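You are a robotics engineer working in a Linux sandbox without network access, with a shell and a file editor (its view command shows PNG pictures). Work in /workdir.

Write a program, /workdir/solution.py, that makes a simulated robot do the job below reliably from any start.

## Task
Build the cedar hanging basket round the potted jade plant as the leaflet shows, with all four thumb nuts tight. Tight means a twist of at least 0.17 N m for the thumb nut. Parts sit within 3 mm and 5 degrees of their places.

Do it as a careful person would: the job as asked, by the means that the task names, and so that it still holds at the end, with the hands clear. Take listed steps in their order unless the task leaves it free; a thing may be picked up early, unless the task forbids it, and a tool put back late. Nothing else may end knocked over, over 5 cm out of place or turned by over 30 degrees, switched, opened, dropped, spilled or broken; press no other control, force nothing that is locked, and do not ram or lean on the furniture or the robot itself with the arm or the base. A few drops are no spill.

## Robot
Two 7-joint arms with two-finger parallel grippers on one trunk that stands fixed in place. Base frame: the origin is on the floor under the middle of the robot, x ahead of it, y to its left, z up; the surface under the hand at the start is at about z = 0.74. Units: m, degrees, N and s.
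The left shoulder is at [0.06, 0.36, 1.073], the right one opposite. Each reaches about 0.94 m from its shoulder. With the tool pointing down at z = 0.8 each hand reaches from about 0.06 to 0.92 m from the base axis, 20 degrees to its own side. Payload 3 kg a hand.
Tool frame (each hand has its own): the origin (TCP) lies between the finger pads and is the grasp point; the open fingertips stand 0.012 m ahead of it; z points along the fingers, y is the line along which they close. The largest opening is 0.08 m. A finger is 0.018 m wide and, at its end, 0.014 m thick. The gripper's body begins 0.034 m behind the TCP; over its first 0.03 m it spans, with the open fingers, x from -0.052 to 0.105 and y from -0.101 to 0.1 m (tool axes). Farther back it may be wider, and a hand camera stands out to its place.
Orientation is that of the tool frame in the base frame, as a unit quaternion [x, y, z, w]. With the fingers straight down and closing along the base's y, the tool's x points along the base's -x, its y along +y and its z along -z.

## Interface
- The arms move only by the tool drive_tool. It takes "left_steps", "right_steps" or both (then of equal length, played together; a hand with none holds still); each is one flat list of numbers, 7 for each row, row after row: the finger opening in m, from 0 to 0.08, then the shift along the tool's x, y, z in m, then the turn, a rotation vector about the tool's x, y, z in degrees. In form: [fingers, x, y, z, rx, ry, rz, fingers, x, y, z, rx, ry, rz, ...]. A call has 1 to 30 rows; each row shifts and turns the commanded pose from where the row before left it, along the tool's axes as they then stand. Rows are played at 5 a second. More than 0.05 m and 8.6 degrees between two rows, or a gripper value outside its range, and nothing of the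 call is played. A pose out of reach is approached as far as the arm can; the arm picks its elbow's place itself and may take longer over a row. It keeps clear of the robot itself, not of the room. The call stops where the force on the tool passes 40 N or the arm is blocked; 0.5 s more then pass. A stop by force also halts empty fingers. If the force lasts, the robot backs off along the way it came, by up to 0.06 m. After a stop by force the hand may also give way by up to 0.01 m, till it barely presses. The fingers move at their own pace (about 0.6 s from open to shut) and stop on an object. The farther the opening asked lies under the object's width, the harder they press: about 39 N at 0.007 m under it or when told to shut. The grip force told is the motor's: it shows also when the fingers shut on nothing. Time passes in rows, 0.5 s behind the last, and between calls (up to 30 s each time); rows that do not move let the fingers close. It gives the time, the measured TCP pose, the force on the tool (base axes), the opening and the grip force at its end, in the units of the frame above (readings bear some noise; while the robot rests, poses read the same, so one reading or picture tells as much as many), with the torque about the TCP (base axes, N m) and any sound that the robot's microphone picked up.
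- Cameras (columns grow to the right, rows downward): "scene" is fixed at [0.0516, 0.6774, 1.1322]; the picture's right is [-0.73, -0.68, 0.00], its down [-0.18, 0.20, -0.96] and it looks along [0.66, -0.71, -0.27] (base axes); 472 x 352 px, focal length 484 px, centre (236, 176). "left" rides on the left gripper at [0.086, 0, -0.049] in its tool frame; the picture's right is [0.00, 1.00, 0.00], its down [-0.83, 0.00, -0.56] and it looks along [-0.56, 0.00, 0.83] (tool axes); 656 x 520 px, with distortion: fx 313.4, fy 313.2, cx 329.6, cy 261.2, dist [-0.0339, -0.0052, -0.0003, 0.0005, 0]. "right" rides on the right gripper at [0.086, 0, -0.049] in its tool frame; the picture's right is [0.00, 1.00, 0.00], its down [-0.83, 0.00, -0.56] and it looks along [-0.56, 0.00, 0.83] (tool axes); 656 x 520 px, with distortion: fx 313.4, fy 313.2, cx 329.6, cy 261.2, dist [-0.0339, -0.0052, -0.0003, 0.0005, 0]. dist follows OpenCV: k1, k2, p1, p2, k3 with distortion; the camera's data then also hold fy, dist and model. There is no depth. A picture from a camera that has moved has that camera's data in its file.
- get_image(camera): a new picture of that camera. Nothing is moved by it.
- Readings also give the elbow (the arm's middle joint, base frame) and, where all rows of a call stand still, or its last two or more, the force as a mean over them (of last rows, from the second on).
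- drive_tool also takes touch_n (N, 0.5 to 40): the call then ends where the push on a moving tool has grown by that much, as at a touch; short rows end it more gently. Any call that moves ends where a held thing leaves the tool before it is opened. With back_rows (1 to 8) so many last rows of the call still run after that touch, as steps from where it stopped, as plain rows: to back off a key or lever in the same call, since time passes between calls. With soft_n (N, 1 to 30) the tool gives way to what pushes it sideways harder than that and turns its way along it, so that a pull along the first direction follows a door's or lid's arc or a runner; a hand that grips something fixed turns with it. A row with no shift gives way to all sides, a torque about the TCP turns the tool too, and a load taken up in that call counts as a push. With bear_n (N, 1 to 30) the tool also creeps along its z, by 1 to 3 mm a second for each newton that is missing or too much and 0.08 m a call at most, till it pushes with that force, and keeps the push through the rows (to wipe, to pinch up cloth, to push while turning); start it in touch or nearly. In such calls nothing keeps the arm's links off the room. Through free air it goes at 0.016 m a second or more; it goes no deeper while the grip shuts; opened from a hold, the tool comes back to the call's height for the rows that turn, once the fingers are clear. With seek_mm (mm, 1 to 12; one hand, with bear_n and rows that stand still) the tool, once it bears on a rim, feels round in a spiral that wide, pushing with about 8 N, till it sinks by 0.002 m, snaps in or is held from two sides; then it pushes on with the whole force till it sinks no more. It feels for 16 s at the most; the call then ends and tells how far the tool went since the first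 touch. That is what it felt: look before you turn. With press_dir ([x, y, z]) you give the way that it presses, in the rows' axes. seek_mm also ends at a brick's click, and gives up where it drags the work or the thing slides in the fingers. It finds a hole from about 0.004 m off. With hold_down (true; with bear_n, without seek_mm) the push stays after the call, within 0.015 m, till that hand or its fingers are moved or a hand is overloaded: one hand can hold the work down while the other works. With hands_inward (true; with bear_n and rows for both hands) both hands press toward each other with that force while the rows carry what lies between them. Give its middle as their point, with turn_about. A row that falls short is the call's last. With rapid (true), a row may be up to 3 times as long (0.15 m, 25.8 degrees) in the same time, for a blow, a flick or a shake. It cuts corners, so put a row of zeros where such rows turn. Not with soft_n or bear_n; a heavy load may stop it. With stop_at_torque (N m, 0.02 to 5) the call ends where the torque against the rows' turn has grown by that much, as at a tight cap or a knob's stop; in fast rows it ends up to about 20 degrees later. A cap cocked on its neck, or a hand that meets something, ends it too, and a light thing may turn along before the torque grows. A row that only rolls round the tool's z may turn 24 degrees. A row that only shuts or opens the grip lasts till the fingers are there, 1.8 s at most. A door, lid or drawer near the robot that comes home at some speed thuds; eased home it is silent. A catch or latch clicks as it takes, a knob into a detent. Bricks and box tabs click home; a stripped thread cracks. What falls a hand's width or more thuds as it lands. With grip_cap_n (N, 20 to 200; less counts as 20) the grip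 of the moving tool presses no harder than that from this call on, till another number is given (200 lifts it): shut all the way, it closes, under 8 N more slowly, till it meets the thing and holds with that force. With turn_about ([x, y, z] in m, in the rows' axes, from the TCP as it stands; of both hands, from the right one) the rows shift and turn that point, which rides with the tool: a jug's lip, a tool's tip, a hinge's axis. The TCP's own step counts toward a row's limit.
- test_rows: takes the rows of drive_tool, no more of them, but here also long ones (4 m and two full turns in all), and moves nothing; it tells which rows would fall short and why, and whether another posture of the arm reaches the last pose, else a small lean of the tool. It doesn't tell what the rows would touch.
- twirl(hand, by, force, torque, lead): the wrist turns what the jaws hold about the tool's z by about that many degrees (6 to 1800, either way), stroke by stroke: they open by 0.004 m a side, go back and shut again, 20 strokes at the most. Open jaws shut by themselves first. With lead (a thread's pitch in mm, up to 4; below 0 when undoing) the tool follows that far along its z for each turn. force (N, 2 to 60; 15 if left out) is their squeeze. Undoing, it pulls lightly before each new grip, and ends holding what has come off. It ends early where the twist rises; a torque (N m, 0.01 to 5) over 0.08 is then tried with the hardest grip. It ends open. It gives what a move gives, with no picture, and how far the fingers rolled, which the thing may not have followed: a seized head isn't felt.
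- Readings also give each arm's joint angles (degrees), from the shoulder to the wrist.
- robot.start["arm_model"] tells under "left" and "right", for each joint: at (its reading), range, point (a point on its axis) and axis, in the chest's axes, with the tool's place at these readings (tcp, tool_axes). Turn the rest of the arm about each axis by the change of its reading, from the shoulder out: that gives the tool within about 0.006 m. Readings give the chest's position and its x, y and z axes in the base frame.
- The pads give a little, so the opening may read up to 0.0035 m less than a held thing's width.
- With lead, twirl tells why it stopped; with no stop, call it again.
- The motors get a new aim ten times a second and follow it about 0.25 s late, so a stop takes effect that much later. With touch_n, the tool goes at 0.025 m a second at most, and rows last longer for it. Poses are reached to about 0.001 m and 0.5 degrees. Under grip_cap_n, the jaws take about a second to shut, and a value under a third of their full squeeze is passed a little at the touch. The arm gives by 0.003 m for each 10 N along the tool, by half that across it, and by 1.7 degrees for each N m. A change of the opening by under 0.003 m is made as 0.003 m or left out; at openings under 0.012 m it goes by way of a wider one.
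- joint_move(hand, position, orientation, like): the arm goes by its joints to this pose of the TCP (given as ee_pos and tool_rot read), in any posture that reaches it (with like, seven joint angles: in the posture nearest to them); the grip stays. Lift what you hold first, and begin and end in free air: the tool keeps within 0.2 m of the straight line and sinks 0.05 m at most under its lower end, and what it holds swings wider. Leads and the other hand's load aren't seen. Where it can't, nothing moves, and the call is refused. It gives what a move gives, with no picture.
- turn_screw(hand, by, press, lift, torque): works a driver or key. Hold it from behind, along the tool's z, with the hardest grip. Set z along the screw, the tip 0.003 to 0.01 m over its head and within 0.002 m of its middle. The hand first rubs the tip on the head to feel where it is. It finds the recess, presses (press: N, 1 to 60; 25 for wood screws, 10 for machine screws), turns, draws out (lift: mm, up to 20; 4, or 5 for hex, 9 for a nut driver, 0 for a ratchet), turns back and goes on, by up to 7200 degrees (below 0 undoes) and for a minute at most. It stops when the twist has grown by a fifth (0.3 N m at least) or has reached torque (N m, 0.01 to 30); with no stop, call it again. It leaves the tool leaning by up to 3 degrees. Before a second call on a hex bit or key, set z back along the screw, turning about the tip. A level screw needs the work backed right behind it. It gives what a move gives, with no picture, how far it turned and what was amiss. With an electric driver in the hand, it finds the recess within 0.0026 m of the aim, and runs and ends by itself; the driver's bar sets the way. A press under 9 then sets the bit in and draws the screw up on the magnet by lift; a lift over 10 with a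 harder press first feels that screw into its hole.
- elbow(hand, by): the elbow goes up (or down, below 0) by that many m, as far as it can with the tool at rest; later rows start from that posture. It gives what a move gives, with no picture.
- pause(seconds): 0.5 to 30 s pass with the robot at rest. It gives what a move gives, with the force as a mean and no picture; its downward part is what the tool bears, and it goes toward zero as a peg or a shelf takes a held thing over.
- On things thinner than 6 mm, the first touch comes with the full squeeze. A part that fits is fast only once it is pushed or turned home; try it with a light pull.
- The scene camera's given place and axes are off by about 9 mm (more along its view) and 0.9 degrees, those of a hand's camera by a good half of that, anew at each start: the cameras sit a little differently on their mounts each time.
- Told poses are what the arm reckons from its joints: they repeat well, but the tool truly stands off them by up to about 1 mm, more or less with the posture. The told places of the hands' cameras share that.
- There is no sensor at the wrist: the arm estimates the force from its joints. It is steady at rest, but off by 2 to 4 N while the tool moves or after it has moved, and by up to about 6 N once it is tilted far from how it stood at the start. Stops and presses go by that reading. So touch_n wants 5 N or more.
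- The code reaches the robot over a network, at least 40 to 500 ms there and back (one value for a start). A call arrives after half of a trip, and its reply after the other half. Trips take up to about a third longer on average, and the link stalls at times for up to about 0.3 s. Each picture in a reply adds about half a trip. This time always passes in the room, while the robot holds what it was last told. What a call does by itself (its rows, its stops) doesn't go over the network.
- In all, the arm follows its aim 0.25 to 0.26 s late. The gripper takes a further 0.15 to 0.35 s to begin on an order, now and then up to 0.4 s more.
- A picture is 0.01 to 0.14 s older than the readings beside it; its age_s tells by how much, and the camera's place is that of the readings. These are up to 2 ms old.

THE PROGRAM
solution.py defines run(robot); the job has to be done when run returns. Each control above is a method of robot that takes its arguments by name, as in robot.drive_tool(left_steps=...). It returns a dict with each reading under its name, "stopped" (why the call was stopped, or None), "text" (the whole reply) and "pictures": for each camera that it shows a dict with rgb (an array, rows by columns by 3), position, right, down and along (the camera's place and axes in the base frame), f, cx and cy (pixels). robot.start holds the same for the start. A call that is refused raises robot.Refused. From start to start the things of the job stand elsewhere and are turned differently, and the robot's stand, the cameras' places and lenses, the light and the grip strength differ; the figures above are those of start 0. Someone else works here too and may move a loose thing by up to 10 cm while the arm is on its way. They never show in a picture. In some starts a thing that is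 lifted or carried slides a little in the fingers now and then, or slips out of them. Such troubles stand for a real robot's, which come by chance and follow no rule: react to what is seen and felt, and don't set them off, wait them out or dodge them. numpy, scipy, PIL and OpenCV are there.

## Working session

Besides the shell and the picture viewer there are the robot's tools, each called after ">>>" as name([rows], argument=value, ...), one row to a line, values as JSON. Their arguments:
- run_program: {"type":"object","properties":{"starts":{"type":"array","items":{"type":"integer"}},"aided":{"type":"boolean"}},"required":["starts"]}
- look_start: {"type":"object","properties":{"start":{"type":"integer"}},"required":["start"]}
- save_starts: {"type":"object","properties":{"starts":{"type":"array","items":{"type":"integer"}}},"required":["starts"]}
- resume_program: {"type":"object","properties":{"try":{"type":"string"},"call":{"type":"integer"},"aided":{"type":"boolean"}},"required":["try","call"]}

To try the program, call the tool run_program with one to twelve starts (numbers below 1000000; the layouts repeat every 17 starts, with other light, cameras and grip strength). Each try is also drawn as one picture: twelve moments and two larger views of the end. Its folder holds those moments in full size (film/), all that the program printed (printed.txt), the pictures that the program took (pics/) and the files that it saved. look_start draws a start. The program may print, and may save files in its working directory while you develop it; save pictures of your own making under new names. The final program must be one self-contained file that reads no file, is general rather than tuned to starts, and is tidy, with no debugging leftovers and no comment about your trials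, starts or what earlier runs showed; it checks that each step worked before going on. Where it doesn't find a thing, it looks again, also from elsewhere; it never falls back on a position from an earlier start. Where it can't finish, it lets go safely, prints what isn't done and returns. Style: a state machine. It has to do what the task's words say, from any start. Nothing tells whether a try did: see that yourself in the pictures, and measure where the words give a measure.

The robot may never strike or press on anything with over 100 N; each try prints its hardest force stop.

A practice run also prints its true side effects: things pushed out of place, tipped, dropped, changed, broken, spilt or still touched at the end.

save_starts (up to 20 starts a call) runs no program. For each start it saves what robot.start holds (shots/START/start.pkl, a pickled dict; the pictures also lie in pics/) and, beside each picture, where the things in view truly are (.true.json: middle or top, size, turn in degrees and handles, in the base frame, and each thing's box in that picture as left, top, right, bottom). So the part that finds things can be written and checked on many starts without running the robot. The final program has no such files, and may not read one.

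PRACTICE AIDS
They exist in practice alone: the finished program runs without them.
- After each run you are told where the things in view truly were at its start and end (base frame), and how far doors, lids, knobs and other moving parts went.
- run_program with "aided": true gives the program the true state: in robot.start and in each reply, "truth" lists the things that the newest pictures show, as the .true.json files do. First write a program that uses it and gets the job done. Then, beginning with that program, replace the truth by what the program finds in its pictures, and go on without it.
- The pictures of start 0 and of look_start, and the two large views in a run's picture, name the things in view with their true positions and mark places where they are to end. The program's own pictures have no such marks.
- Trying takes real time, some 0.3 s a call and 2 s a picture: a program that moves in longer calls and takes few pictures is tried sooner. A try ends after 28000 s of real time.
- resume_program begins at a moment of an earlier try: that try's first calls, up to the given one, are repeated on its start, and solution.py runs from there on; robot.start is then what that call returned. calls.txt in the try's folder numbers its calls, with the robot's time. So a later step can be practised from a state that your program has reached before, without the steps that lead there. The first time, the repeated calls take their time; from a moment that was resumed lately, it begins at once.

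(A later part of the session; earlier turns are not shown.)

```bash
cd /workdir; cat src/26_world.py
```

```text
# ---------------------------------------------------------------- planning

# A thing's way to a goal pose in one grip, and the loose things that have to go first.
Move = namedtuple("Move", "arm thing grip goal blockers")


class Stroke(namedtuple("Stroke", "arm pitch low high")):
    """The yaws between which an arm's hand, at one pitch, can turn at a rod without meeting the hanger."""

    @property
    def width(self):
        return self.high - self.low

    @property
    def middle(self):
        return (self.low + self.high) / 2


# Turned like this and standing about here, the basket offers each rod to one of the arms.
NUT_SITE = flat_pose(0.57, -0.04, 0, 0)
LEAST_STROKE, SHORT_STROKE = 60, 45
UPPER_WORKS = np.vstack([SEATS[shape][0](shape.cloud) for shape in (PLANT, HANGER)])
OPEN_BASKET = np.vstack([FLOOR.cloud] + [seat(shape.cloud) for shape in (SLAT, PLANT) for seat in SEATS[shape]])
WHOLE_BASKET = np.vstack([OPEN_BASKET, SEATS[HANGER][0](HANGER.cloud)])


class World:
    """Where everything is, and what the hands can do there."""

    def __init__(self, arms, level, things, free, fixed):
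        self.arms, self.level, self.things, self.free, self.fixed = arms, level, things, free, fixed
        self.floor = next(thing for thing in things if thing.shape is FLOOR)
        self.goal, self.tight = None, []

    def loose(self, shape):
        return [thing for thing in self.things if thing.shape is shape and thing.loose]

    @property
    def standing(self):
        return [thing for thing in self.things if thing.base not in self.arms]

    def built(self, shape=None):
        return [thing for thing in self.things if thing.base is self.floor and shape in (None, thing.shape)]

    def open_seats(self, shape):
        """The seats that are next for a kind of part."""
        seats = [seat for seat in SEATS[shape] if all(seat.gap(thing.place)[0] > 0.016 for thing in self.built(shape))]
        return [seat for seat in seats if seat.p[2] < seats[0].p[2] + 0.001]

    def settle(self, part):
        """Counts a part as built in if it sits in an open seat; a nut, if it sits on its rod."""
        place = self.floor.pose.inverse() @ part.pose
        highest, tilt, turn = (THREAD_LENGTH, 8.0, 180.0) if part.shape is NUT else (0.0, 2.5, 4.0)
        for seat in self.open_seats(part.shape):
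            aside, above = np.linalg.norm((place.p - seat.p)[:2]), place.p[2] - seat.p[2]
            square = place.tilt < tilt and abs(wrap(place.yaw - seat.yaw, 180)) < turn
            if square and aside < 0.0022 and -0.006 < above < highest + 0.003:
                part.base, part.place = self.floor, flat_pose(*place.p[:2], seat.p[2] + np.clip(above, 0, highest), place.yaw)
        return not part.loose

    def threaded(self, part):
        """Whether a part is a nut that has taken hold of a rod."""
        place = self.floor.pose.inverse()(part.pose.p)
        return part.shape is NUT and np.linalg.norm(np.abs(place[:2]) - ROD_OFFSET) < 0.005 and place[2] < ROD_TOP + 0.005

    def seat_of(self, part):
        return min(SEATS[part.shape], key=lambda seat: seat.gap(part.place)[0])

    def stays(self, part, views):
        """Whether a part that was built in is still in its seat, as far as the views show it."""
        seen = Thing(part.shape, part.pose)
        share, count = fit(seen, views, [thing for thing in self.things if thing is not part], KNOWN, (0.004, 0.002))
        return count < 30 or share > 0.35 and (self.floor.pose @ self.seat_of(part)).gap(seen.pose)[0] < 0.0045

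    def room(self, *without):
        return Room([thing for thing in self.things if thing not in without], self.fixed, self.level)

    def access(self, arm, tool, opening, room, margin=0.0):
        """The loose things in the hand's way down to a pose; None if it can't go there."""
        if not (arm.chain.reaches(tool) and arm.chain.reaches(tool.raised(HOVER))):
            return None
        return room.in_the_way(approach_hulls(arm, tool, opening), margin)

    # ------------------------------------------------------------ routes

    @staticmethod
    def lowest(arm, corners, room, margin):
        """The corners of a way, raised to the least height at which it is clear; None if there is no such height."""
        def clear(tool):
            hulls = arm_hulls(arm, tool, max(arm.opening, arm.width))
            hulls += thing_hull(arm.load.shape, (tool @ arm.load.place).raised(-margin), 0.004) if arm.load else []
            return (arm.chain.reaches(tool, 0.003, 3.0) or cramped and tool.gap(arm.pose)[0] < 0.08) and room.clear(hulls, margin)

        cramped = not arm.chain.reaches(arm.pose, 0.003, 3.0)
        for z in np.arange(min(corner.p[2] for corner in corners), 1.26, 0.015):
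            higher = [corner.raised(max(0.0, z - corner.p[2])) for corner in corners]
            corners = [new if arm.chain.reaches(new, 0.008, 3.0) else old for new, old in zip(higher, corners)]
            way = corners[:1] + [tool for a, b in zip(corners, corners[1:]) for tool in arm.chain.path(a, b, 0.02, 6.0)]
            if all(map(clear, way[::4] + way)):
                return corners
        return None

    def route(self, arm, goal):
        """Corners of a way up, across and down to a tool pose, as low as it is clear; if need be by a detour."""
        room = self.room(arm.load)
        corners = arm.load and self.low_route(arm, goal, room)
        detours = [[Pose([x, y * arm.side, 1.1], end.R)] for x, y in ((0.56, 0.2), (0.66, 0.05)) for end in (goal, arm.pose)]
        first, last = map(arm.chain.straightened, (arm.pose, goal))
        for detour, margin in product([[]] + detours, (0.012, 0.003, -0.001)):
            corners = corners or self.lowest(arm, [arm.pose, *first, *detour, *last, goal], room, margin)
        if not corners:
            raise Trouble("no clear way for the %s hand" % arm.name)
        return corners + [goal]

    def low_route(self, arm, goal, room):
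        """Corners of a way that keeps a load near the table, round the basket rather than over it; or None."""
        load = arm.load

        def height(tool):
            return (load.shape.cloud @ (tool.R @ load.place.R)[2]).min() + tool(load.place.p)[2] - self.level

        def toil(a, b):
            return 0.002 + np.hypot(*(b.p - a.p)[:2]) * (0.025 + (height(a) + height(b)) / 2) + 0.03 * abs(b.p[2] - a.p[2])

        low = goal.raised(load.shape.lift - height(goal))
        stops = [low.shifted(at_height(self.floor.pose(0.21 * np.array([x, y, 0])) - goal(load.place.p), 0))
                 for x, y in product((-1, 0, 1), repeat=2) if x or y]
        stops = [stop for stop in stops if stop(load.place.p)[0] > NEAREST + 0.02] + [low]
        stops = [arm.pose] + list(filter(arm.chain.reaches, stops)) + [goal]
        costs, legs = np.array([[toil(a, b) for b in stops] for a in stops]), {}
        while len(legs) < 30:
            way, before = [len(stops) - 1], dijkstra(costs, indices=0, return_predecessors=True)[1]
            while way[0] > 0:
                way.insert(0, before[way[0]])
            if way[0] < 0:
                break
            untried = next((leg for leg in zip(way, way[1:]) if leg not in legs), None)
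            if untried is None:
                return [corner for leg in zip(way, way[1:]) for corner in legs[leg]]
            a, b = (stops[i] for i in untried)
            leg = legs[untried] = self.lowest(arm, [a, b], room, 0.012)
            costs[untried] = toil(*leg) + 0.03 * (leg[0].gap(a)[0] + leg[1].gap(b)[0]) if leg else np.inf
        return None

    def outlook(self, arm, over):
        """A tool pose beside the one that holds the load over its seat, for a second view of the rods."""
        outward, asides = at_height((over @ arm.load.place).p - self.floor.pose.p, 0), []
        if arm.load.shape is SLAT:
            asides = [outward, 0.7 * outward, -outward]
        if arm.load.shape is NUT:
            side = over.R[:, 1] * np.copysign(1, over.R[:, 1] @ (arm.pose.p - over.p))
            asides = [way * length * side + out * unit(outward)
                      for length, out in ((0.05, 0.04), (0.035, 0), (0.02, 0)) for way in (1, -1)]
        room = self.room(arm.load)
        tools = sorted(map(over.shifted, asides), key=lambda tool: tool(arm.load.place.p)[0] < NEAREST + 0.07)
        return next((tool for tool in tools if self.access(arm, tool, arm.width, room) == []
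                     and room.clear(thing_hull(arm.load.shape, tool @ arm.load.place))), over)

    # ------------------------------------------------------------ single moves

    def strain(self, arm, tool):
        posture = arm.chain.posture(tool)
        return 3 * max(0.0, 0.08 - posture.spare) + abs(posture.roll - arm.chain.roll_range.mean()) / 1500

    def grips(self, thing, uses):
        """The ways to reach for a thing where it is, as (cost, arm, grip)."""
        found = [(grip.cost + self.strain(arm, thing.pose @ grip.pose), arm, grip)
                 for grip in GRIPS[thing.shape] if grip.use in uses
                 for arm in self.arms if arm.chain.reaches(thing.pose @ grip.pose)]
        return sorted(found, key=lambda entry: entry[0])

    def transfer(self, things, goals, uses):
        """The best move of one of the things to one of the poses that goals(arm, grip) gives, or None."""
        options = []
        for thing in things:
            for cost, arm, grip in self.grips(thing, uses):
                options += [(cost + self.strain(arm, goal @ grip.pose) + thing.pose.gap(goal)[0] + thing.pose.gap(goal)[1] / 900,
                             Move(arm, thing, grip, goal, None))
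                            for goal in goals(arm, grip) if arm.chain.reaches(goal @ grip.pose)]
        options.sort(key=lambda option: option[0])
        rooms, best = {}, None
        for margin in (0.0015, 0.0):
            for _, move in options:
                if move.thing not in rooms:
                    rooms[move.thing] = self.room(move.thing)
                blockers = []
                for pose in (move.thing.pose, move.goal):
                    met = self.access(move.arm, pose @ move.grip.pose, move.grip.opening, rooms[move.thing], margin)
                    blockers = None if met is None else blockers + [thing for thing in met if thing not in blockers]
                    if blockers is None or best and len(blockers) >= len(best.blockers):
                        break
                else:
                    best = move._replace(blockers=blockers)
                    if not blockers:
                        return best
        return best

    def spots(self, thing, kept, axes=None):
        """Poses for a thing on the bare table outside the cells `kept`, the nearest first; upright unless axes are given."""
        taken = ~self.free | kept | footprint([Thing(FLOOR, self.goal or self.floor.pose)], 0.11 if thing.shape.tall else 0.03)
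        for other in self.things:
            if other is not thing:
                wide = thing.shape.tall and other.shape.tall or PLANT in (thing.shape, other.shape)
                taken = taken | footprint([other], 0.05 if wide else 0.028)
        turns = range(-150, 181, 30)
        if axes is None:
            axes = spin("z", thing.pose.yaw)
            turns = {SLAT: range(-90, 91, 30), HANGER: (-30, 0, 30), PLANT: (-45, 0, 45, 90)}.get(thing.shape, (0,))
        found = []
        for turn in turns:
            turned = lying(thing.shape, spin("z", turn) @ axes, thing.pose.p, self.level)
            outline = stencil(thing.shape, turned.R, growth=0.005).astype(np.float32)
            overlap = cv2.filter2D(taken.astype(np.float32), -1, outline)
            places = GRID[::12, ::12][overlap[::12, ::12] < 0.5]
            far = [np.linalg.norm(places - arm.chain.shoulder[:2], axis=1) > 0.76 for arm in self.arms]
            costs = np.linalg.norm(places - turned.p[:2], axis=1) + turned.gap(thing.pose)[1] / 1000 + 0.08 * np.any(far, 0)
            found += [(cost, Pose([*place, turned.p[2]], turned.R))
                      for cost, place, out in zip(costs, places, np.all(far, 0)) if not out]
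        return [pose for _, pose in sorted(found, key=lambda entry: entry[0])]

    def landing(self, shape, pose):
        """How a part comes to lie when it is let go on the table in a pose."""
        axes = spin("z", pose.yaw) if Thing(shape, pose).upright else pose.R
        if shape is NUT and 30 < pose.tilt < 150:
            axes = spin("z", bearing(pose.R[:, 2])) @ spin("y", min(NUT_TILTS, key=lambda tilt: abs(tilt - pose.tilt)))
        return lying(shape, axes, pose.p, self.level)

    def holds(self, thing, uses, room, count=8):
        """The cheapest few (arm, grip) that nothing hinders."""
        found = []
        for margin in (0.0015, 0.0):
            for _, arm, grip in self.grips(thing, uses):
                if len(found) < count and self.access(arm, thing.pose @ grip.pose, grip.opening, room, margin) == []:
                    found.append((arm, grip))
            if found:
                break
        return found

    def shift(self, thing, kept, good=None):
        """A move of a thing to the nearest good spot outside the cells `kept`, or None."""
        holds, room = self.holds(thing, (Use.BUILD, Use.CARRY), self.room(thing)), self.later_room(thing)
        good = good or (lambda pose: self.holds(Thing(thing.shape, pose), (Use.BUILD,), room, 1))
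        for spot in self.spots(thing, kept)[:400] if holds else []:
            for arm, grip in holds:
                if self.access(arm, spot @ grip.pose, grip.opening + 0.006, room, 0.003) == []:
                    if good(spot):
                        return Move(arm, thing, grip, spot, [])
                    break
        return None

    def rake(self, thing, good=lambda pose: True, room=None):
        """A move that draws a slat nearer, to the first good place or else as far as it goes; or None."""
        room, best = room or self.room(thing), None
        for arm, grip in self.holds(thing, (Use.RAKE,), room, 4):
            way = unit(at_height(-(thing.pose @ grip.pose).R[:, 2], 0))
            if way @ unit(arm.chain.shoulder - thing.pose.p) < 0.3:
                continue
            for length in np.arange(0.01, 0.13, 0.01):
                goal = thing.pose.shifted(length * way)
                if (self.access(arm, goal @ grip.pose, grip.opening, room) != []
                        or not room.clear(thing_hull(SLAT, goal, 0.015 * (length > 0.02)))):
                    break
                if length > 0.025 and good(goal.shifted(-0.01 * way)):
                    return Move(arm, thing, grip, goal, [])
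                if length > 0.045 and (best is None or best.grip is grip and length < 0.075):
                    best = Move(arm, thing, grip, goal, [])
        return best

    def make_way(self, blockers, kept):
        """A move that gets one of these things out of the cells `kept`, or else frees one of them; or None."""
        for thing in sorted(blockers, key=lambda thing: thing.pose.p[0]):
            move = self.shift(thing, kept)
            if move:
                return move
        for thing in blockers:
            blocked = self.transfer([thing], lambda arm, grip: [thing.pose], (Use.BUILD, Use.CARRY))
            for other in blocked.blockers if blocked else []:
                move = self.shift(other, kept | around(thing.pose.p, 0.14))
                if move:
                    return move
        return next(filter(None, map(self.rake, blockers)), None)

    def toward(self, things, goals):
        """The next move toward building one of the things in: that move itself, or one that prepares it."""
        direct = self.transfer(things, goals, (Use.BUILD,))
        if direct and not direct.blockers:
            return direct, True
        if direct:
            kept = around((direct.thing.pose @ direct.grip.pose).p, 0.13) | around(direct.goal.p, 0.13)
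            move = self.make_way(direct.blockers, kept)
            if move:
                return move, False
        for thing in sorted(things, key=lambda thing: thing.pose.p[0]):
            def good(pose):
                old, thing.pose = thing.pose, pose
                move = self.transfer([thing], goals, (Use.BUILD,))
                thing.pose = old
                return move and not move.blockers

            raked = self.rake(thing, good)
            move = raked if raked and good(raked.goal) else self.shift(thing, False, good) or raked
            if move:
                return move, False
        move = self.make_way(things, around(self.floor.pose.p, 0.15))
        move = move or self.tug(lambda: any(self.holds(thing, (Use.BUILD, Use.CARRY), self.room(thing), 1) for thing in things))
        if move is None:
            raise Trouble("no way to take the %s" % things[0].shape.name)
        return move, False

    def tug(self, freed):
        """A move that draws the basket away by one of its rods, so far that freed() holds; or None."""
        start, whole, others = self.floor.pose, self.room(), self.room(self.floor, *self.built())
        for length, seat in product((0.05, 0.08, 0.11, 0.14), SEATS[NUT]):
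            way = [start.shifted(part * length * unit(start.R @ at_height(seat.p, 0))) for part in (0.5, 1)]
            if not others.clear([hull for pose in way for hull in thing_hull(FLOOR, pose, 0.002)]):
                continue
            self.floor.pose = way[-1]
            helps = freed() and (not self.built() or self.workable(way[-1], SHORT_STROKE))
            self.floor.pose = start
            width = NUT_WIDTH if seat not in self.open_seats(NUT) else ROD_WIDTH
            for arm, turn, pitch in product(self.arms, (0, 20, -20, 40, -40), NUT_PITCHES) if helps else []:
                grip = Grip(Use.TUG, Pose(seat.p) @ nut_grip(bearing(-seat.p) + turn, pitch).pose, NUT_OPENING, width, 0.0)
                if (arm.chain.reaches(start @ grip.pose) and whole.clear(arm_hulls(arm, start @ grip.pose, grip.opening)[1:])
                        and all(self.access(arm, pose @ grip.pose, grip.opening, others) == [] for pose in way)):
                    return Move(arm, self.floor, grip, way[-1], [])
        return None

    # ------------------------------------------------------------ parts that have fallen

    def perched(self, part):
        """Whether a part is a slat that lies or leans on something."""
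        on_end = abs(part.pose.R[2, 0]) > 0.99 and part.pose.p[2] < self.level + 0.105
        return part.loose and part.shape is SLAT and part.pose.p[2] > self.level + 0.0135 and not on_end

    def lay_flat(self, slat, good):
        """A move that lays a slat on a good spot of the table, with that face up that is uppermost now; or None."""
        pose = slat.pose @ rolled(180 * (slat.pose.R[2, 1:].sum() < 0))
        roll = rolled(-90 * (pose.R[2, 1] > pose.R[2, 2]))
        slat.pose = pose @ roll
        move = self.shift(slat, False, lambda spot: good(spot @ roll.inverse())) if slat.pose.tilt < 60 else None
        slat.pose = pose
        return move and move._replace(grip=move.grip._replace(use=Use.CARRY, pose=roll @ move.grip.pose),
                                      goal=move.goal @ roll.inverse())

    def swings(self, part, room):
        """The swings that suit the way a part lies, as (arm, swing, the loose things in the way)."""
        for swing in SWINGS.get(part.shape, []):
            tool = part.pose @ swing.grip.pose
            if swing.before[2] @ part.pose.R[2] > (0.75 if part.shape is SLAT else 0.95):
                for arm in sorted(self.arms, key=lambda arm: self.strain(arm, tool)):
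                    met = self.access(arm, tool, swing.grip.opening, room)
                    if met is not None:
                        yield arm, swing, met

    def toward_upright(self, part):
        """The next move toward getting a part to lie on the table the right way up."""
        room, later = self.room(part), self.later_room(part)

        def good(spot):
            landed = Thing(part.shape, self.landing(part.shape, spot))
            if landed.upright:
                return self.holds(landed, (Use.BUILD,), later, 1)
            return any(swing.helps and not met for _, swing, met in self.swings(landed, room))

        move = (self.perched(part) and self.lay_flat(part, good)
                or part.shape is NUT and part.pose.tilt < 60 and self.shift(part, False))
        if move:
            return move
        options = list(self.swings(part, room))
        free = [[(arm, swing) for arm, swing, met in options if not met and swing.helps == helps] for helps in (True, False)]
        for arm, swing in free[0][:6] + free[1][:4]:
            for spot in self.spots(part, False, swing.after)[:1500]:
                spot = spot.raised(0.002 * (part.shape is NUT))
                if self.access(arm, spot @ swing.grip.pose, swing.grip.opening, room, 0.003) == [] and good(spot):
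                    return Move(arm, part, swing.grip, spot, [])
        move = self.lay_flat(part, good) if part.shape is SLAT and not self.perched(part) else None
        move = move or self.make_way(min([met for _, _, met in options if met], key=len, default=[]), around(part.pose.p, 0.14))
        move = move or self.tug(lambda: any(not met for _, _, met in self.swings(part, self.room(part))))
        if move is None:
            raise Trouble("no way to turn the %s the right way up" % part.shape.name)
        return move

    def nut_goals(self, seat, strokes):
        """The nut is set on its rod halfway through a stroke."""
        def goals(arm, grip):
            poses = [Pose(self.floor.pose(seat.p), tool_axes(stroke.middle, stroke.pitch) @ grip.pose.R.T)
                     for stroke in strokes if stroke.arm is arm]
            return [pose for pose in poses if pose.tilt < 1]
        return goals

    def seat_goals(self, shape):
        poses = [self.floor.pose @ seat @ flat_pose(0, 0, 0, yaw) for seat in self.open_seats(shape) for yaw in (0, 180)]
        return lambda arm, grip: poses

    # ------------------------------------------------------------ where the basket has to stand

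    def strokes(self, floor, seat):
        """For each arm and pitch the widest stroke at a rod of the whole basket, with the floor at the pose `floor`."""
        room = Room([], np.vstack([self.fixed, floor(UPPER_WORKS)]), self.level)
        nut = floor(seat.p)
        for pitch, arm in product(NUT_PITCHES, self.arms):
            best, low = Stroke(arm, pitch, 0, 0), None
            for yaw in bearing(floor.p - nut) + np.arange(-50, 51, 5.0):
                tools = [Pose(nut + z * UP, tool_axes(yaw, pitch)) for z in (0.009, 0.035)]
                if all(arm.chain.reaches(tool) and room.clear([(tool, PALM), (tool, FLANGE)] + link_hulls(arm, tool), 0.003)
                       for tool in tools):
                    low = yaw if low is None else low
                    best = Stroke(arm, pitch, low, yaw) if yaw - low > best.width else best
                else:
                    low = None
            yield best

    def workable(self, floor, least=LEAST_STROKE):
        """Whether all nuts can be turned with the floor at this pose."""
        return all(any(stroke.width >= least for stroke in self.strokes(floor, seat)) for seat in SEATS[NUT])

    def obtainable(self, part, floor):
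        """Whether a part that lies far out can be fetched past the basket, with the floor at this pose."""
        room = Room([], np.vstack([self.fixed, floor(WHOLE_BASKET if part.shape is NUT else OPEN_BASKET)]), self.level)
        return self.holds(part, (Use.CARRY,), room, 1) or self.rake(part, lambda pose: False, room)

    def next_rod(self):
        """The seat of a nut that is hardest to work at, and the strokes that leave room to set a nut on there."""
        strokes = {seat: list(self.strokes(self.floor.pose, seat)) for seat in self.open_seats(NUT)}
        seat = min(strokes, key=lambda seat: max(stroke.width for stroke in strokes[seat]))
        return seat, [stroke for stroke in strokes[seat] if stroke.width >= 40]

    def later_room(self, thing):
        """The room round a thing once the whole basket stands at its site."""
        others = [other for other in self.things if other is not thing]
        return Room(others, np.vstack([self.fixed, (self.goal or self.floor.pose)(WHOLE_BASKET)]), self.level)

    def tidy(self, kept=False):
        """A move that puts aside a thing that the whole basket would keep the hands from, or None."""
        site = self.goal or self.floor.pose
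        empty, room = Room([], np.empty((0, 3)), self.level), Room([], site(WHOLE_BASKET), self.level)
        stranded = [thing for thing in self.things if thing.loose and np.linalg.norm(thing.pose.p - site.p) < 0.27
                    and self.holds(thing, (Use.BUILD,), empty, 1) and not self.holds(thing, (Use.BUILD,), room, 1)]
        return next(filter(None, (self.shift(thing, kept) for thing in stranded)), None)

    def sweep(self, goal):
        """The floor's poses on its way to a goal: toward the robot, then sideways, then round."""
        start = self.floor.pose
        corners = [start, Pose([goal.p[0], *start.p[1:]], start.R), Pose(goal.p, start.R), goal]
        poses = [start]
        for a, b in zip(corners, corners[1:]):
            count = int(max(a.gap(b)[0] / 0.03, a.gap(b)[1] / 6)) + 1
            poses += [a.nudged(a.twist_to(b) * (i + 1) / count) for i in range(count)]
        return poses

    def slide(self, goal):
        """A move that slides the basket to a goal, or None."""
        bars = [thing.place for thing in self.built(SLAT)] or RAILS
        grips = [grip for bar in bars if bar.p[2] > max(bar.p[2] for bar in bars) - 0.01 for grip in bar_grips(bar)]
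        whole, others = self.room(), self.room(self.floor, *self.built())
        poses = self.sweep(goal)
        swept = others.in_the_way([hull for pose in poses[1:] for hull in thing_hull(FLOOR, pose, 0.006)])
        options = [(grip.cost + self.strain(arm, self.floor.pose @ grip.pose) + self.strain(arm, goal @ grip.pose), arm, grip)
                   for grip in grips for arm in self.arms if swept is not None]
        best = None
        for _, arm, grip in sorted(options, key=lambda option: option[0]):
            met = [self.access(arm, pose @ grip.pose, grip.opening, others if i else whole)
                   for i, pose in enumerate(poses[::2] + [goal])]
            rolls = [arm.chain.posture(pose @ grip.pose).roll for pose in poses]
            if None not in met and np.ptp(rolls) < 150:
                blockers = list(dict.fromkeys(sum(met, swept)))
                if best is None or len(blockers) < len(best.blockers):
                    best = Move(arm, self.floor, grip, goal, blockers)
                if len(blockers) == len(swept):
                    break
        return best

    def toward_site(self):
        """The next move toward getting the basket to a workable place with room round it; None once it is there."""
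        if self.built(PLANT):
            return None if self.workable(self.floor.pose, SHORT_STROKE) else self.tug(lambda: True)
        self.goal = self.goal or self.site()
        if self.goal is None:
            return self.tidy()
        move = self.slide(self.goal)
        kept = footprint([Thing(FLOOR, pose) for pose in self.sweep(self.goal)], 0.015)
        if move and move.blockers:
            tools = [around((pose @ move.grip.pose).p, 0.12) for pose in (self.floor.pose, self.goal)]
            tall = any(thing.shape.tall for thing in move.blockers)
            move = self.make_way(move.blockers, kept | np.any(tools, 0) if tall else kept)
        elif move:
            move = self.tidy(kept) or move
        if move is None:
            self.goal = None
            raise Trouble("no way to bring the basket within reach")
        return move

    def sites(self):
        """Poses for the floor near NUT_SITE, those first that take the least moving of things and keep off the table's edge."""
        start, others = self.floor.pose, self.room(self.floor, *self.built())
        options = []
        for dx, dy, turn in product(np.arange(-0.06, 0.05, 0.02), np.arange(-0.1, 0.11, 0.02), (-10, -5, 0, 5)):
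            goal = flat_pose(*NUT_SITE.p[:2] + (dx, dy), self.level, start.yaw + wrap(NUT_SITE.yaw - start.yaw, 90) + turn)
            hulls = [hull for pose in self.sweep(goal)[1:] for hull in thing_hull(FLOOR, pose, 0.006)]
            met = others.in_the_way(hulls + thing_hull(FLOOR, goal, 0.045))
            if met is not None:
                near = sum(thing.shape.tall and np.linalg.norm(thing.pose.p - goal.p) < 0.22 for thing in others.things)
                options.append((len(met) + near + 4 * np.hypot(dx, dy) + 30 * max(0, -dx - 0.02) + abs(turn) / 50, goal))
        return [goal for _, goal in sorted(options, key=lambda option: option[0])]

    def site(self):
        """A better pose for the floor, at which the nuts can be turned and the far parts fetched; None if it may stay."""
        far = [part for part in self.things if part.loose and not self.grips(part, (Use.BUILD,))]
        for wanted in (far, []):
            def suits(floor, least):
                return all(self.obtainable(part, floor) for part in wanted) and self.workable(floor, least)

            if suits(self.floor.pose, LEAST_STROKE):
                return None
            for least, goal in product((LEAST_STROKE + 10, LEAST_STROKE + 5), self.sites()):
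                if suits(goal, least) and self.slide(goal):
                    return goal if np.any(np.array(goal.gap(self.floor.pose)) > (0.008, 2.0)) else None
        raise Trouble("no place for the basket")


def around(point, radius):
    return np.linalg.norm(GRID - point[:2], axis=2) < radius
```

```bash
cd /workdir; cat src/12_shapes.py; cat src/24_grips.py
```

```text
# ---------------------------------------------------------------- the things of the job

SLAT_SIDE = 0.02
ROD_OFFSET = 0.08                     # the rods stand at plus or minus this, both ways, from the floor's middle
ROD_TOP = 0.107
BOARD_TOP = 0.012
RAIL_TOP = 0.032
STACK_TOP = RAIL_TOP + 3 * SLAT_SIDE
EYE_THICKNESS = 0.003
NUT_HEIGHT = 0.016
CORNERS = ROD_OFFSET * np.array([[1.0, 1, 0], [-1, 1, 0], [-1, -1, 0], [1, -1, 0]])

# For each material: the map in which it stands out, and by how much at least (grey levels; below 0 if darker).
CONTRASTS = {"wood": ("warm", 14), "brass": ("gold", 9.5), "pot": ("lush", 6), "steel": ("blue", 22),
             "iron": ("red", -10), "hole": ("red", -22), "soil": ("lush", -6)}


def box_surface(low, high, spacing=0.005):
    lines = [np.linspace(a, b, max(2, int(np.ceil((b - a) / spacing)) + 1)) for a, b in zip(low, high)]
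    points = np.stack(np.meshgrid(*lines, indexing="ij"), -1).reshape(-1, 3)
    return points[((points == np.array(low)) | (points == np.array(high))).any(1)]


def circle(axis, count):
    """Unit vectors all round an axis."""
    first = unit(np.cross(axis, np.eye(3)[np.argmin(np.abs(axis))]))
    angles = np.linspace(0, 2 * np.pi, count, endpoint=False)[:, None]
    return np.cos(angles) * first + np.sin(angles) * np.cross(axis, first)


def middles(length, spacing):
    count = max(2, int(round(length / spacing)))
    return (np.arange(count)[:, None] + 0.5) / count


class Block:
    """A box along the axes of its thing."""

    def __init__(self, material, middle, size):
        self.material, self.middle, self.half = material, np.array(middle, float), np.array(size, float) / 2
        points, along, faces = [], [], []
        for i, a, b in np.ndindex(3, 2, 2):
            normals = np.eye(3)[[(i + 1) % 3, (i + 2) % 3]] * [[2 * a - 1], [2 * b - 1]]
            steps = (2 * middles(2 * self.half[i], 0.007) - 1) * np.eye(3)[i]
            points.append(self.middle + (normals.sum(0) + steps) * self.half)
            along += [np.eye(3)[i]] * len(steps)
            faces += [normals] * len(steps)
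        self.points, self.along, self.faces = np.vstack(points), np.array(along), np.array(faces)

    def surface(self):
        return box_surface(self.middle - self.half, self.middle + self.half, 0.007)

    def outline(self, eye):
        """Points on the outline as seen from `eye`, the way it runs there, and the way outward."""
        facing = np.einsum("nfi,ni->nf", self.faces, eye - self.points) > 0
        edge = facing[:, 0] != facing[:, 1]
        return self.points[edge], self.along[edge], self.faces[edge].sum(1)

    def depth(self, eye, rays):
        ends = (self.middle - eye + self.half * [[[-1]], [[1]]]) / rays
        enter, leave = ends.min(0).max(1), ends.max(0).min(1)
        return np.where((enter < leave) & (enter > 0), enter, np.inf)


class Bar:
    """A cylinder or cone from a to b. Seen at a slope under `gloss`, its ends mirror the room and don't count as part of it."""

    def __init__(self, material, a, b, radius, end_radius=None, gloss=0.0):
        self.material, self.a, self.b, self.radius, self.gloss = material, np.array(a, float), np.array(b, float), radius, gloss
        self.length = np.linalg.norm(self.b - self.a)
        self.axis = (self.b - self.a) / self.length
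        self.flare = 0.0 if end_radius is None else (end_radius - radius) / self.length
        self.round = circle(self.axis, int(np.clip(radius / 0.0005, 8, 48)))

    def skin(self, along, outward):
        return self.a + along * self.axis + (self.radius + self.flare * along) * outward

    def surface(self):
        along = np.linspace(0, self.length, int(self.length / 0.007) + 2)
        lids = [self.a + end * self.axis + share * (self.radius + self.flare * end) * self.round[::3]
                for end in (0, self.length) for share in np.arange(0, self.radius - 0.004, 0.008) / self.radius]
        return np.vstack([self.skin(s, self.round) for s in along] + lids)

    def outline(self, eye):
        height = (eye - self.a) @ self.axis
        across = eye - self.a - height * self.axis
        limit = self.radius + self.flare * height
        parts = [(np.empty((0, 3)),) * 3]
        if abs(limit) < np.linalg.norm(across):
            cosine = limit / np.linalg.norm(across)
            along = middles(self.length, min(0.007, self.length / 5)) * self.length
            for sine in np.sqrt(1 - cosine ** 2) * np.array([-1, 1]):
                outward = cosine * unit(across) + sine * np.cross(self.axis, unit(across)) + 0 * along
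                parts.append((self.skin(along, outward), self.axis + self.flare * outward, outward))
        if self.radius > 0.0025:
            for end, way in ((0.0, -1), (self.length, 1)):
                faces_eye = way * (height - end) > self.gloss * np.linalg.norm(across)
                outward = self.round[(self.round @ across > limit) != faces_eye]
                parts.append((self.skin(end, outward), np.cross(self.axis, outward), outward + way * self.axis))
        return [np.vstack(column) for column in zip(*parts)]

    def depth(self, eye, rays):
        offset = eye - self.a
        start, rate = offset @ self.axis, rays @ self.axis + 1e-12
        near, far = np.sort((np.array([[0], [self.length]]) - start) / rate, 0)
        radius = self.radius + self.flare * start
        a = 1 - rate ** 2 * (1 + self.flare ** 2)
        b = rays @ offset - rate * (start + self.flare * radius)
        c = offset @ offset - start ** 2 - radius ** 2
        best = np.full(len(rays), np.inf)
        entry = (-b - np.sqrt(np.maximum(b * b - a * c, 0))) / np.where(np.abs(a) < 1e-9, 1e-9, a) + 1e-5
        for t in (np.clip(entry, near, far), near):
            best = np.where((a * t * t + 2 * b * t + c < 0) & (t > 0), t, best)
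        return best


class Hole:
    """The mouth of a bore in a flat face."""
    material = "hole"

    def __init__(self, middle, normal, radius):
        self.middle, self.normal, self.radius = np.array(middle, float), np.array(normal, float), radius
        self.round = circle(self.normal, 16)

    def shown(self, eye):
        return np.full(len(self.round), unit(eye - self.middle) @ self.normal > 0.2)

    def outline(self, eye):
        outward = self.round[self.shown(eye)]
        return self.middle + self.radius * outward, np.cross(self.normal, outward), outward


class Brim(Hole):
    """The inner edge of the pot's rim; its near part stands out against the soil."""
    material = "soil"

    def __init__(self, middle, radius):
        super().__init__(middle, UP, radius)
        self.round = circle(UP, 72)

    def shown(self, eye):
        return self.round @ unit(at_height(eye, 0)) > 0.85


def hoop(material, middle, axis, radius, thickness, count):
    points = np.array(middle) + radius * circle(np.array(axis, float), count)
    return [Bar(material, a, b, thickness / 2) for a, b in zip(points, np.roll(points, 1, 0))]


class Shape:
    """The form of a kind of thing, in its own frame."""

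    def __init__(self, name, solids, holes=()):
        self.name, self.solids = name, solids
        self.marks = [part for part in solids if part.material in CONTRASTS] + list(holes)
        self.cloud = np.vstack([part.surface() for part in solids])
        self.low, self.high = self.cloud.min(0), self.cloud.max(0)
        self.middle = (self.low + self.high) / 2
        self.radius = np.linalg.norm(self.cloud - self.middle, axis=1).max()
        self.tall = self.high[2] - self.low[2] > 0.05
        self.lift = 0.045 if self.tall else 0.02      # carried this high, the fingers pass over it if it falls


def floor_shape():
    solids = [Block(material, (0, y, (low + high) / 2), (0.199, 0.024, high - low)) for y in np.linspace(-0.08, 0.08, 6)
              for material, low, high in (("shade", 0, BOARD_TOP - 0.0005), ("wood", BOARD_TOP - 0.0005, BOARD_TOP))]
    solids += [Block("wood", (x, 0, RAIL_TOP - SLAT_SIDE / 2), (SLAT_SIDE, 0.2, SLAT_SIDE)) for x in (-0.08, 0.08)]
    solids += hoop("ring", (0, 0, BOARD_TOP + 0.004), UP, 0.045, 0.008, 10)
    for corner in CORNERS:
        solids += [Bar("shank", corner + RAIL_TOP * UP, corner + 0.093 * UP, 0.003),
                   Bar("steel", corner + 0.093 * UP, corner + 0.102 * UP, 0.0031),
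                   Bar("steel", corner + 0.102 * UP, corner + ROD_TOP * UP, 0.0031, 0.0022)]
    return Shape("floor", solids)


def hanger_shape():
    solids = KNOB.solids + hoop("loop", 0.2245 * UP, (0, 1, 0), 0.0165, 0.004, 10)
    for corner in CORNERS:
        bends = [r * unit(corner) + z * UP for r, z in ((0.102, 0.003), (0.075, 0.003), (0.066, 0.05), (0.007, 0.172))]
        solids += [Bar("iron", corner, corner + EYE_THICKNESS * UP, 0.0105), Bar("tab", bends[0], bends[1], 0.003)]
        solids += [Bar("iron", a, b, 0.0018) for a, b in zip(bends[1:], bends[2:])]
    return Shape("hanger", solids)


FLOOR = floor_shape()
KNOB = Shape("knob", [Bar("wood", 0.172 * UP, 0.208 * UP, 0.013)])
HANGER = hanger_shape()
SLAT = Shape("slat", [Block("wood", (0, 0, 0), (0.2, SLAT_SIDE, SLAT_SIDE))],
             [Hole((x, 0, z * SLAT_SIDE / 2), z * UP, 0.00375) for x in (-ROD_OFFSET, ROD_OFFSET) for z in (-1, 1)])
NUT = Shape("nut", [Bar("brass", -0.008 * UP, -0.003 * UP, 0.0079), Bar("brass", -0.003 * UP, 0.0063 * UP, 0.0126),
                    Bar("brass", 0.0063 * UP, 0.008 * UP, 0.0126, 0.0116, 0.27), Bar("mirror", 0.008 * UP, 0.00802 * UP, 0.0116)],
            [Hole(z * NUT_HEIGHT / 2 * UP, z * UP, 0.0032) for z in (-1, 1)])
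PLANT = Shape("plant", [Bar("pot wall", 0 * UP, 0.0857 * UP, 0.0355, 0.046), Bar("pot", 0.0857 * UP, 0.0915 * UP, 0.0497),
                        Bar("trunk", 0.092 * UP, 0.14 * UP, 0.008)]
              + [Block("leaves", (0, y, 0.125), (0.036, 0.032, 0.062)) for y in (-0.028, 0.028)], [Brim(0.0915 * UP, 0.0466)])
RAILS = [flat_pose(side * ROD_OFFSET, 0, RAIL_TOP - SLAT_SIDE / 2, 90) for side in (-1, 1)]
KIT = {FLOOR: 1, SLAT: 6, PLANT: 1, HANGER: 1, NUT: 4}
NUT_TILTS = (67, 90)                  # a nut on its side lies at one of these


def lying(shape, axes, place, level):
    """The pose of a shape that has these axes and touches the table."""
    return Pose(at_height(place, level - (shape.cloud @ axes[2]).min()), axes)


def ways_to_lie(shape, pose, level):
    """The poses in which a part may have come to lie near a pose."""
    turn = spin("z", pose.yaw)
    ways = [(np.eye(3), 0.0)]
    if shape is SLAT:
        ways = product((np.eye(3), spin("x", 90)), np.arange(-0.096, 0.1, 0.012))
    if shape is NUT:
        ways += [(spin("y", 180), 0.0)]
        ways += [(spin("z", yaw) @ spin("y", tilt), 0.0) for tilt in NUT_TILTS for yaw in range(0, 360, 30)]
    return [lying(shape, turn @ axes, pose.p + along * turn[:, 0], level) for axes, along in ways]


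class Thing:
    """A part of the kit. It rides on its base: the floor once it is built in, an arm while it is held."""

    def __init__(self, shape, pose, base=None):
        self.shape, self.base = shape, base
        self.pose = pose

    @property
    def pose(self):
        return self.base.pose @ self.place if self.base else self.place

    @pose.setter
    def pose(self, pose):
        self.place = self.base.pose.inverse() @ pose if self.base else pose

    def rest_on(self, base):
        pose, self.base = self.pose, base
        self.pose = pose

    def slats(self, scene):
        """The slats that ride on it."""
        return [other for other in scene if other.base is self and other.shape is SLAT]

    @property
    def loose(self):
        return self.base is None and self.shape is not FLOOR

    @property
    def upright(self):
        return self.pose.tilt < 30

    @property
    def middle(self):
        return self.pose(self.shape.middle)

    @property
    def cloud(self):
        return self.pose(self.shape.cloud)


# ---------------------------------------------------------------- seats and ways to take hold

HOVER = 0.06                          # the hand looks from this far above a grip
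NUT_PITCHES = (-14, -20, -26)         # at a nut the hand leans away from the hanger by one of these
NUT_WIDTH, NUT_OPENING, ROD_WIDTH = 0.0245, 0.035, 0.0055
THREAD_LENGTH = 0.006                 # a nut drops onto its rod till it stands this far above its seat


def slat_seat(layer, side):
    turn = spin("z", 90 * (layer % 2))
    return Pose(turn @ (0, side * ROD_OFFSET, RAIL_TOP + (layer + 0.5) * SLAT_SIDE), turn)


# Where the parts belong in the floor's frame, in the leaflet's order.
SEATS = {SLAT: [slat_seat(layer, side) for layer in range(3) for side in (-1, 1)],
         PLANT: [Pose(BOARD_TOP * UP)],
         HANGER: [Pose(STACK_TOP * UP)],
         NUT: [Pose(corner + (STACK_TOP + EYE_THICKNESS + NUT_HEIGHT / 2) * UP) for corner in CORNERS]}


class Use(Enum):
    BUILD = "held so that it can be built in"
    CARRY = "held so that it can be put elsewhere"
    SLIDE = "gripped and slid over the table"
    TUG = "gripped by a rod and drawn over the table"
    RAKE = "drawn nearer by the fingertips behind it"


# The tool's pose in the thing's frame, the opening on the way there, the width once shut, and a cost.
Grip = namedtuple("Grip", "use pose opening width cost")


def slat_grips():
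    for yaw, pitch, along, opening in product((0, 180), (15, 0, 30), (0, 0.03, -0.03, 0.06, -0.06, -0.08), (0.032, 0.025)):
        use = Use.BUILD if pitch == 15 and along == 0 else Use.CARRY
        pose = Pose((along - 0.004) * heading(yaw) + 0.0065 * UP, tool_axes(yaw, pitch))
        yield Grip(use, pose, opening, SLAT_SIDE, 3 * abs(along) + abs(pitch - 15) / 150 - 10 * opening)
    for yaw, pitch, along in product((90, 270), (35, -30, 45), (0, 0.03, -0.03, 0.055, -0.055, 0.08, -0.08)):
        axes = tool_axes(yaw + 180 * (pitch < 0), pitch)
        edge = np.array([along, 0, SLAT_SIDE / 2]) - SLAT_SIDE / 2 * heading(yaw)
        pose = Pose(edge + axes @ (0.0115 * np.sign(pitch), 0, -0.004), axes)
        yield Grip(Use.RAKE, pose, float(np.clip(0.16 - 2 * abs(along), 0.0, 0.06)), None, 6 * abs(along))


def nut_grip(yaw, pitch):
    use = Use.BUILD if pitch in NUT_PITCHES else Use.CARRY
    return Grip(use, Pose(0.009 * UP, tool_axes(yaw, pitch)), NUT_OPENING, NUT_WIDTH, abs(pitch) / 100)


def nut_grips():
    return [nut_grip(yaw, pitch) for yaw, pitch in product(range(0, 360, 20), NUT_PITCHES + (20, 45))]


def plant_grips():
    for yaw, pitch in product((90, 270), (0, 12)):
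        yield Grip(Use.BUILD, Pose(0.129 * UP, tool_axes(yaw, pitch)), 0.04, 0.0165, pitch / 50)


def hanger_grips():
    for yaw, pitch in product((0, 180), (0, 12, 24)):
        axes = tool_axes(yaw, pitch)
        yield Grip(Use.BUILD, Pose(0.2245 * UP - 0.009 * axes[:, 2], axes), 0.03, 0.0046, pitch / 100)
    for yaw, pitch in product(range(0, 360, 15), (50, 60)):
        yield Grip(Use.CARRY, Pose(0.195 * UP, tool_axes(yaw, pitch)), 0.06, 0.026, pitch / 100)


def bar_grips(bar):
    """Grips for sliding the basket by one of its rails or slats, given by its pose in the floor's frame."""
    for yaw, along, pitch in product((0, 180), (0, 0.03, 0.045, -0.045), (0, 15)):
        pose = bar @ Pose(along * heading(yaw) + 0.0105 * UP, tool_axes(yaw, pitch))
        yield Grip(Use.SLIDE, pose, 0.032, SLAT_SIDE, abs(along) + pitch / 100)


def fitting(shape, grips):
    """Those grips in which the hand clears the thing itself."""
    room = Room([], shape.cloud, shape.low[2])
    return [grip for grip in grips if room.clear(hand_hulls(grip.pose, grip.opening))]


GRIPS = {shape: fitting(shape, grips()) for shape, grips in
         ((SLAT, slat_grips), (NUT, nut_grips), (PLANT, plant_grips), (HANGER, hanger_grips))}


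# A part with the axes `before` is taken, and swung about the fingers' closing line till it has the axes `after`.
# A swing that does not help it upright only takes it to a better place.
Swing = namedtuple("Swing", "before grip after helps")


def make_swing(before, point, yaw, pitches, opening, width):
    """The TCP is at `point` from the part's origin, in the base's axes, and the hand's pitch goes from one value to another."""
    start, end = (tool_axes(yaw, pitch) for pitch in pitches)
    grip = Grip(Use.CARRY, Pose(before.T @ point, before.T @ start), opening, width, 0.0)
    return Swing(before, grip, end @ start.T @ before, pitches[0] != pitches[1])


def slat_swings():
    """A slat on its side is stood on end, taken by its other two faces and laid down."""
    for (start, end), yaw in product(((45, -45), (-15, 75), (30, -60)), (0, 180)):
        point = 0.085 * heading(yaw) + 0.0068 * UP
        on_side, flat = (make_swing(axes, point, yaw + 180 * (start < 0), (start, end), 0.036, SLAT_SIDE)
                         for axes in (spin("x", 90), np.eye(3)))
        yield on_side
        yield Swing(flat.after, flat.grip._replace(opening=0.045), flat.before, True)


def nut_swings():
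    """A nut on its side is swung till it falls upright; one upside down, till it falls on its side."""
    swings = []
    for tilt, turn in [(tilt, 0) for tilt in NUT_TILTS] + [(180, turn) for turn in range(0, 180, 30)]:
        pose = lying(NUT, spin("y", tilt) @ spin("z", turn), np.zeros(3), 0.0)
        point = pose(0.007 * UP * (1 if tilt < 180 else -1))
        point = at_height(point, max(point[2], 0.0168)) - pose.p
        for yaw, pitches in product((0, 180), product((45, 20, 0, -30), repeat=2)):
            swing = make_swing(pose.R, point, yaw, pitches, NUT_OPENING, NUT_WIDTH)
            rest = Pose(point, swing.after).tilt
            if rest < (26 if tilt < 180 else 110) or pitches[0] == pitches[1]:
                swings.append((not swing.helps, rest if swing.helps else abs(pitches[0]), swing))
    return [swing for *_, swing in sorted(swings, key=lambda entry: entry[:2])]


SWINGS = {SLAT: list(slat_swings()), NUT: nut_swings()}
```

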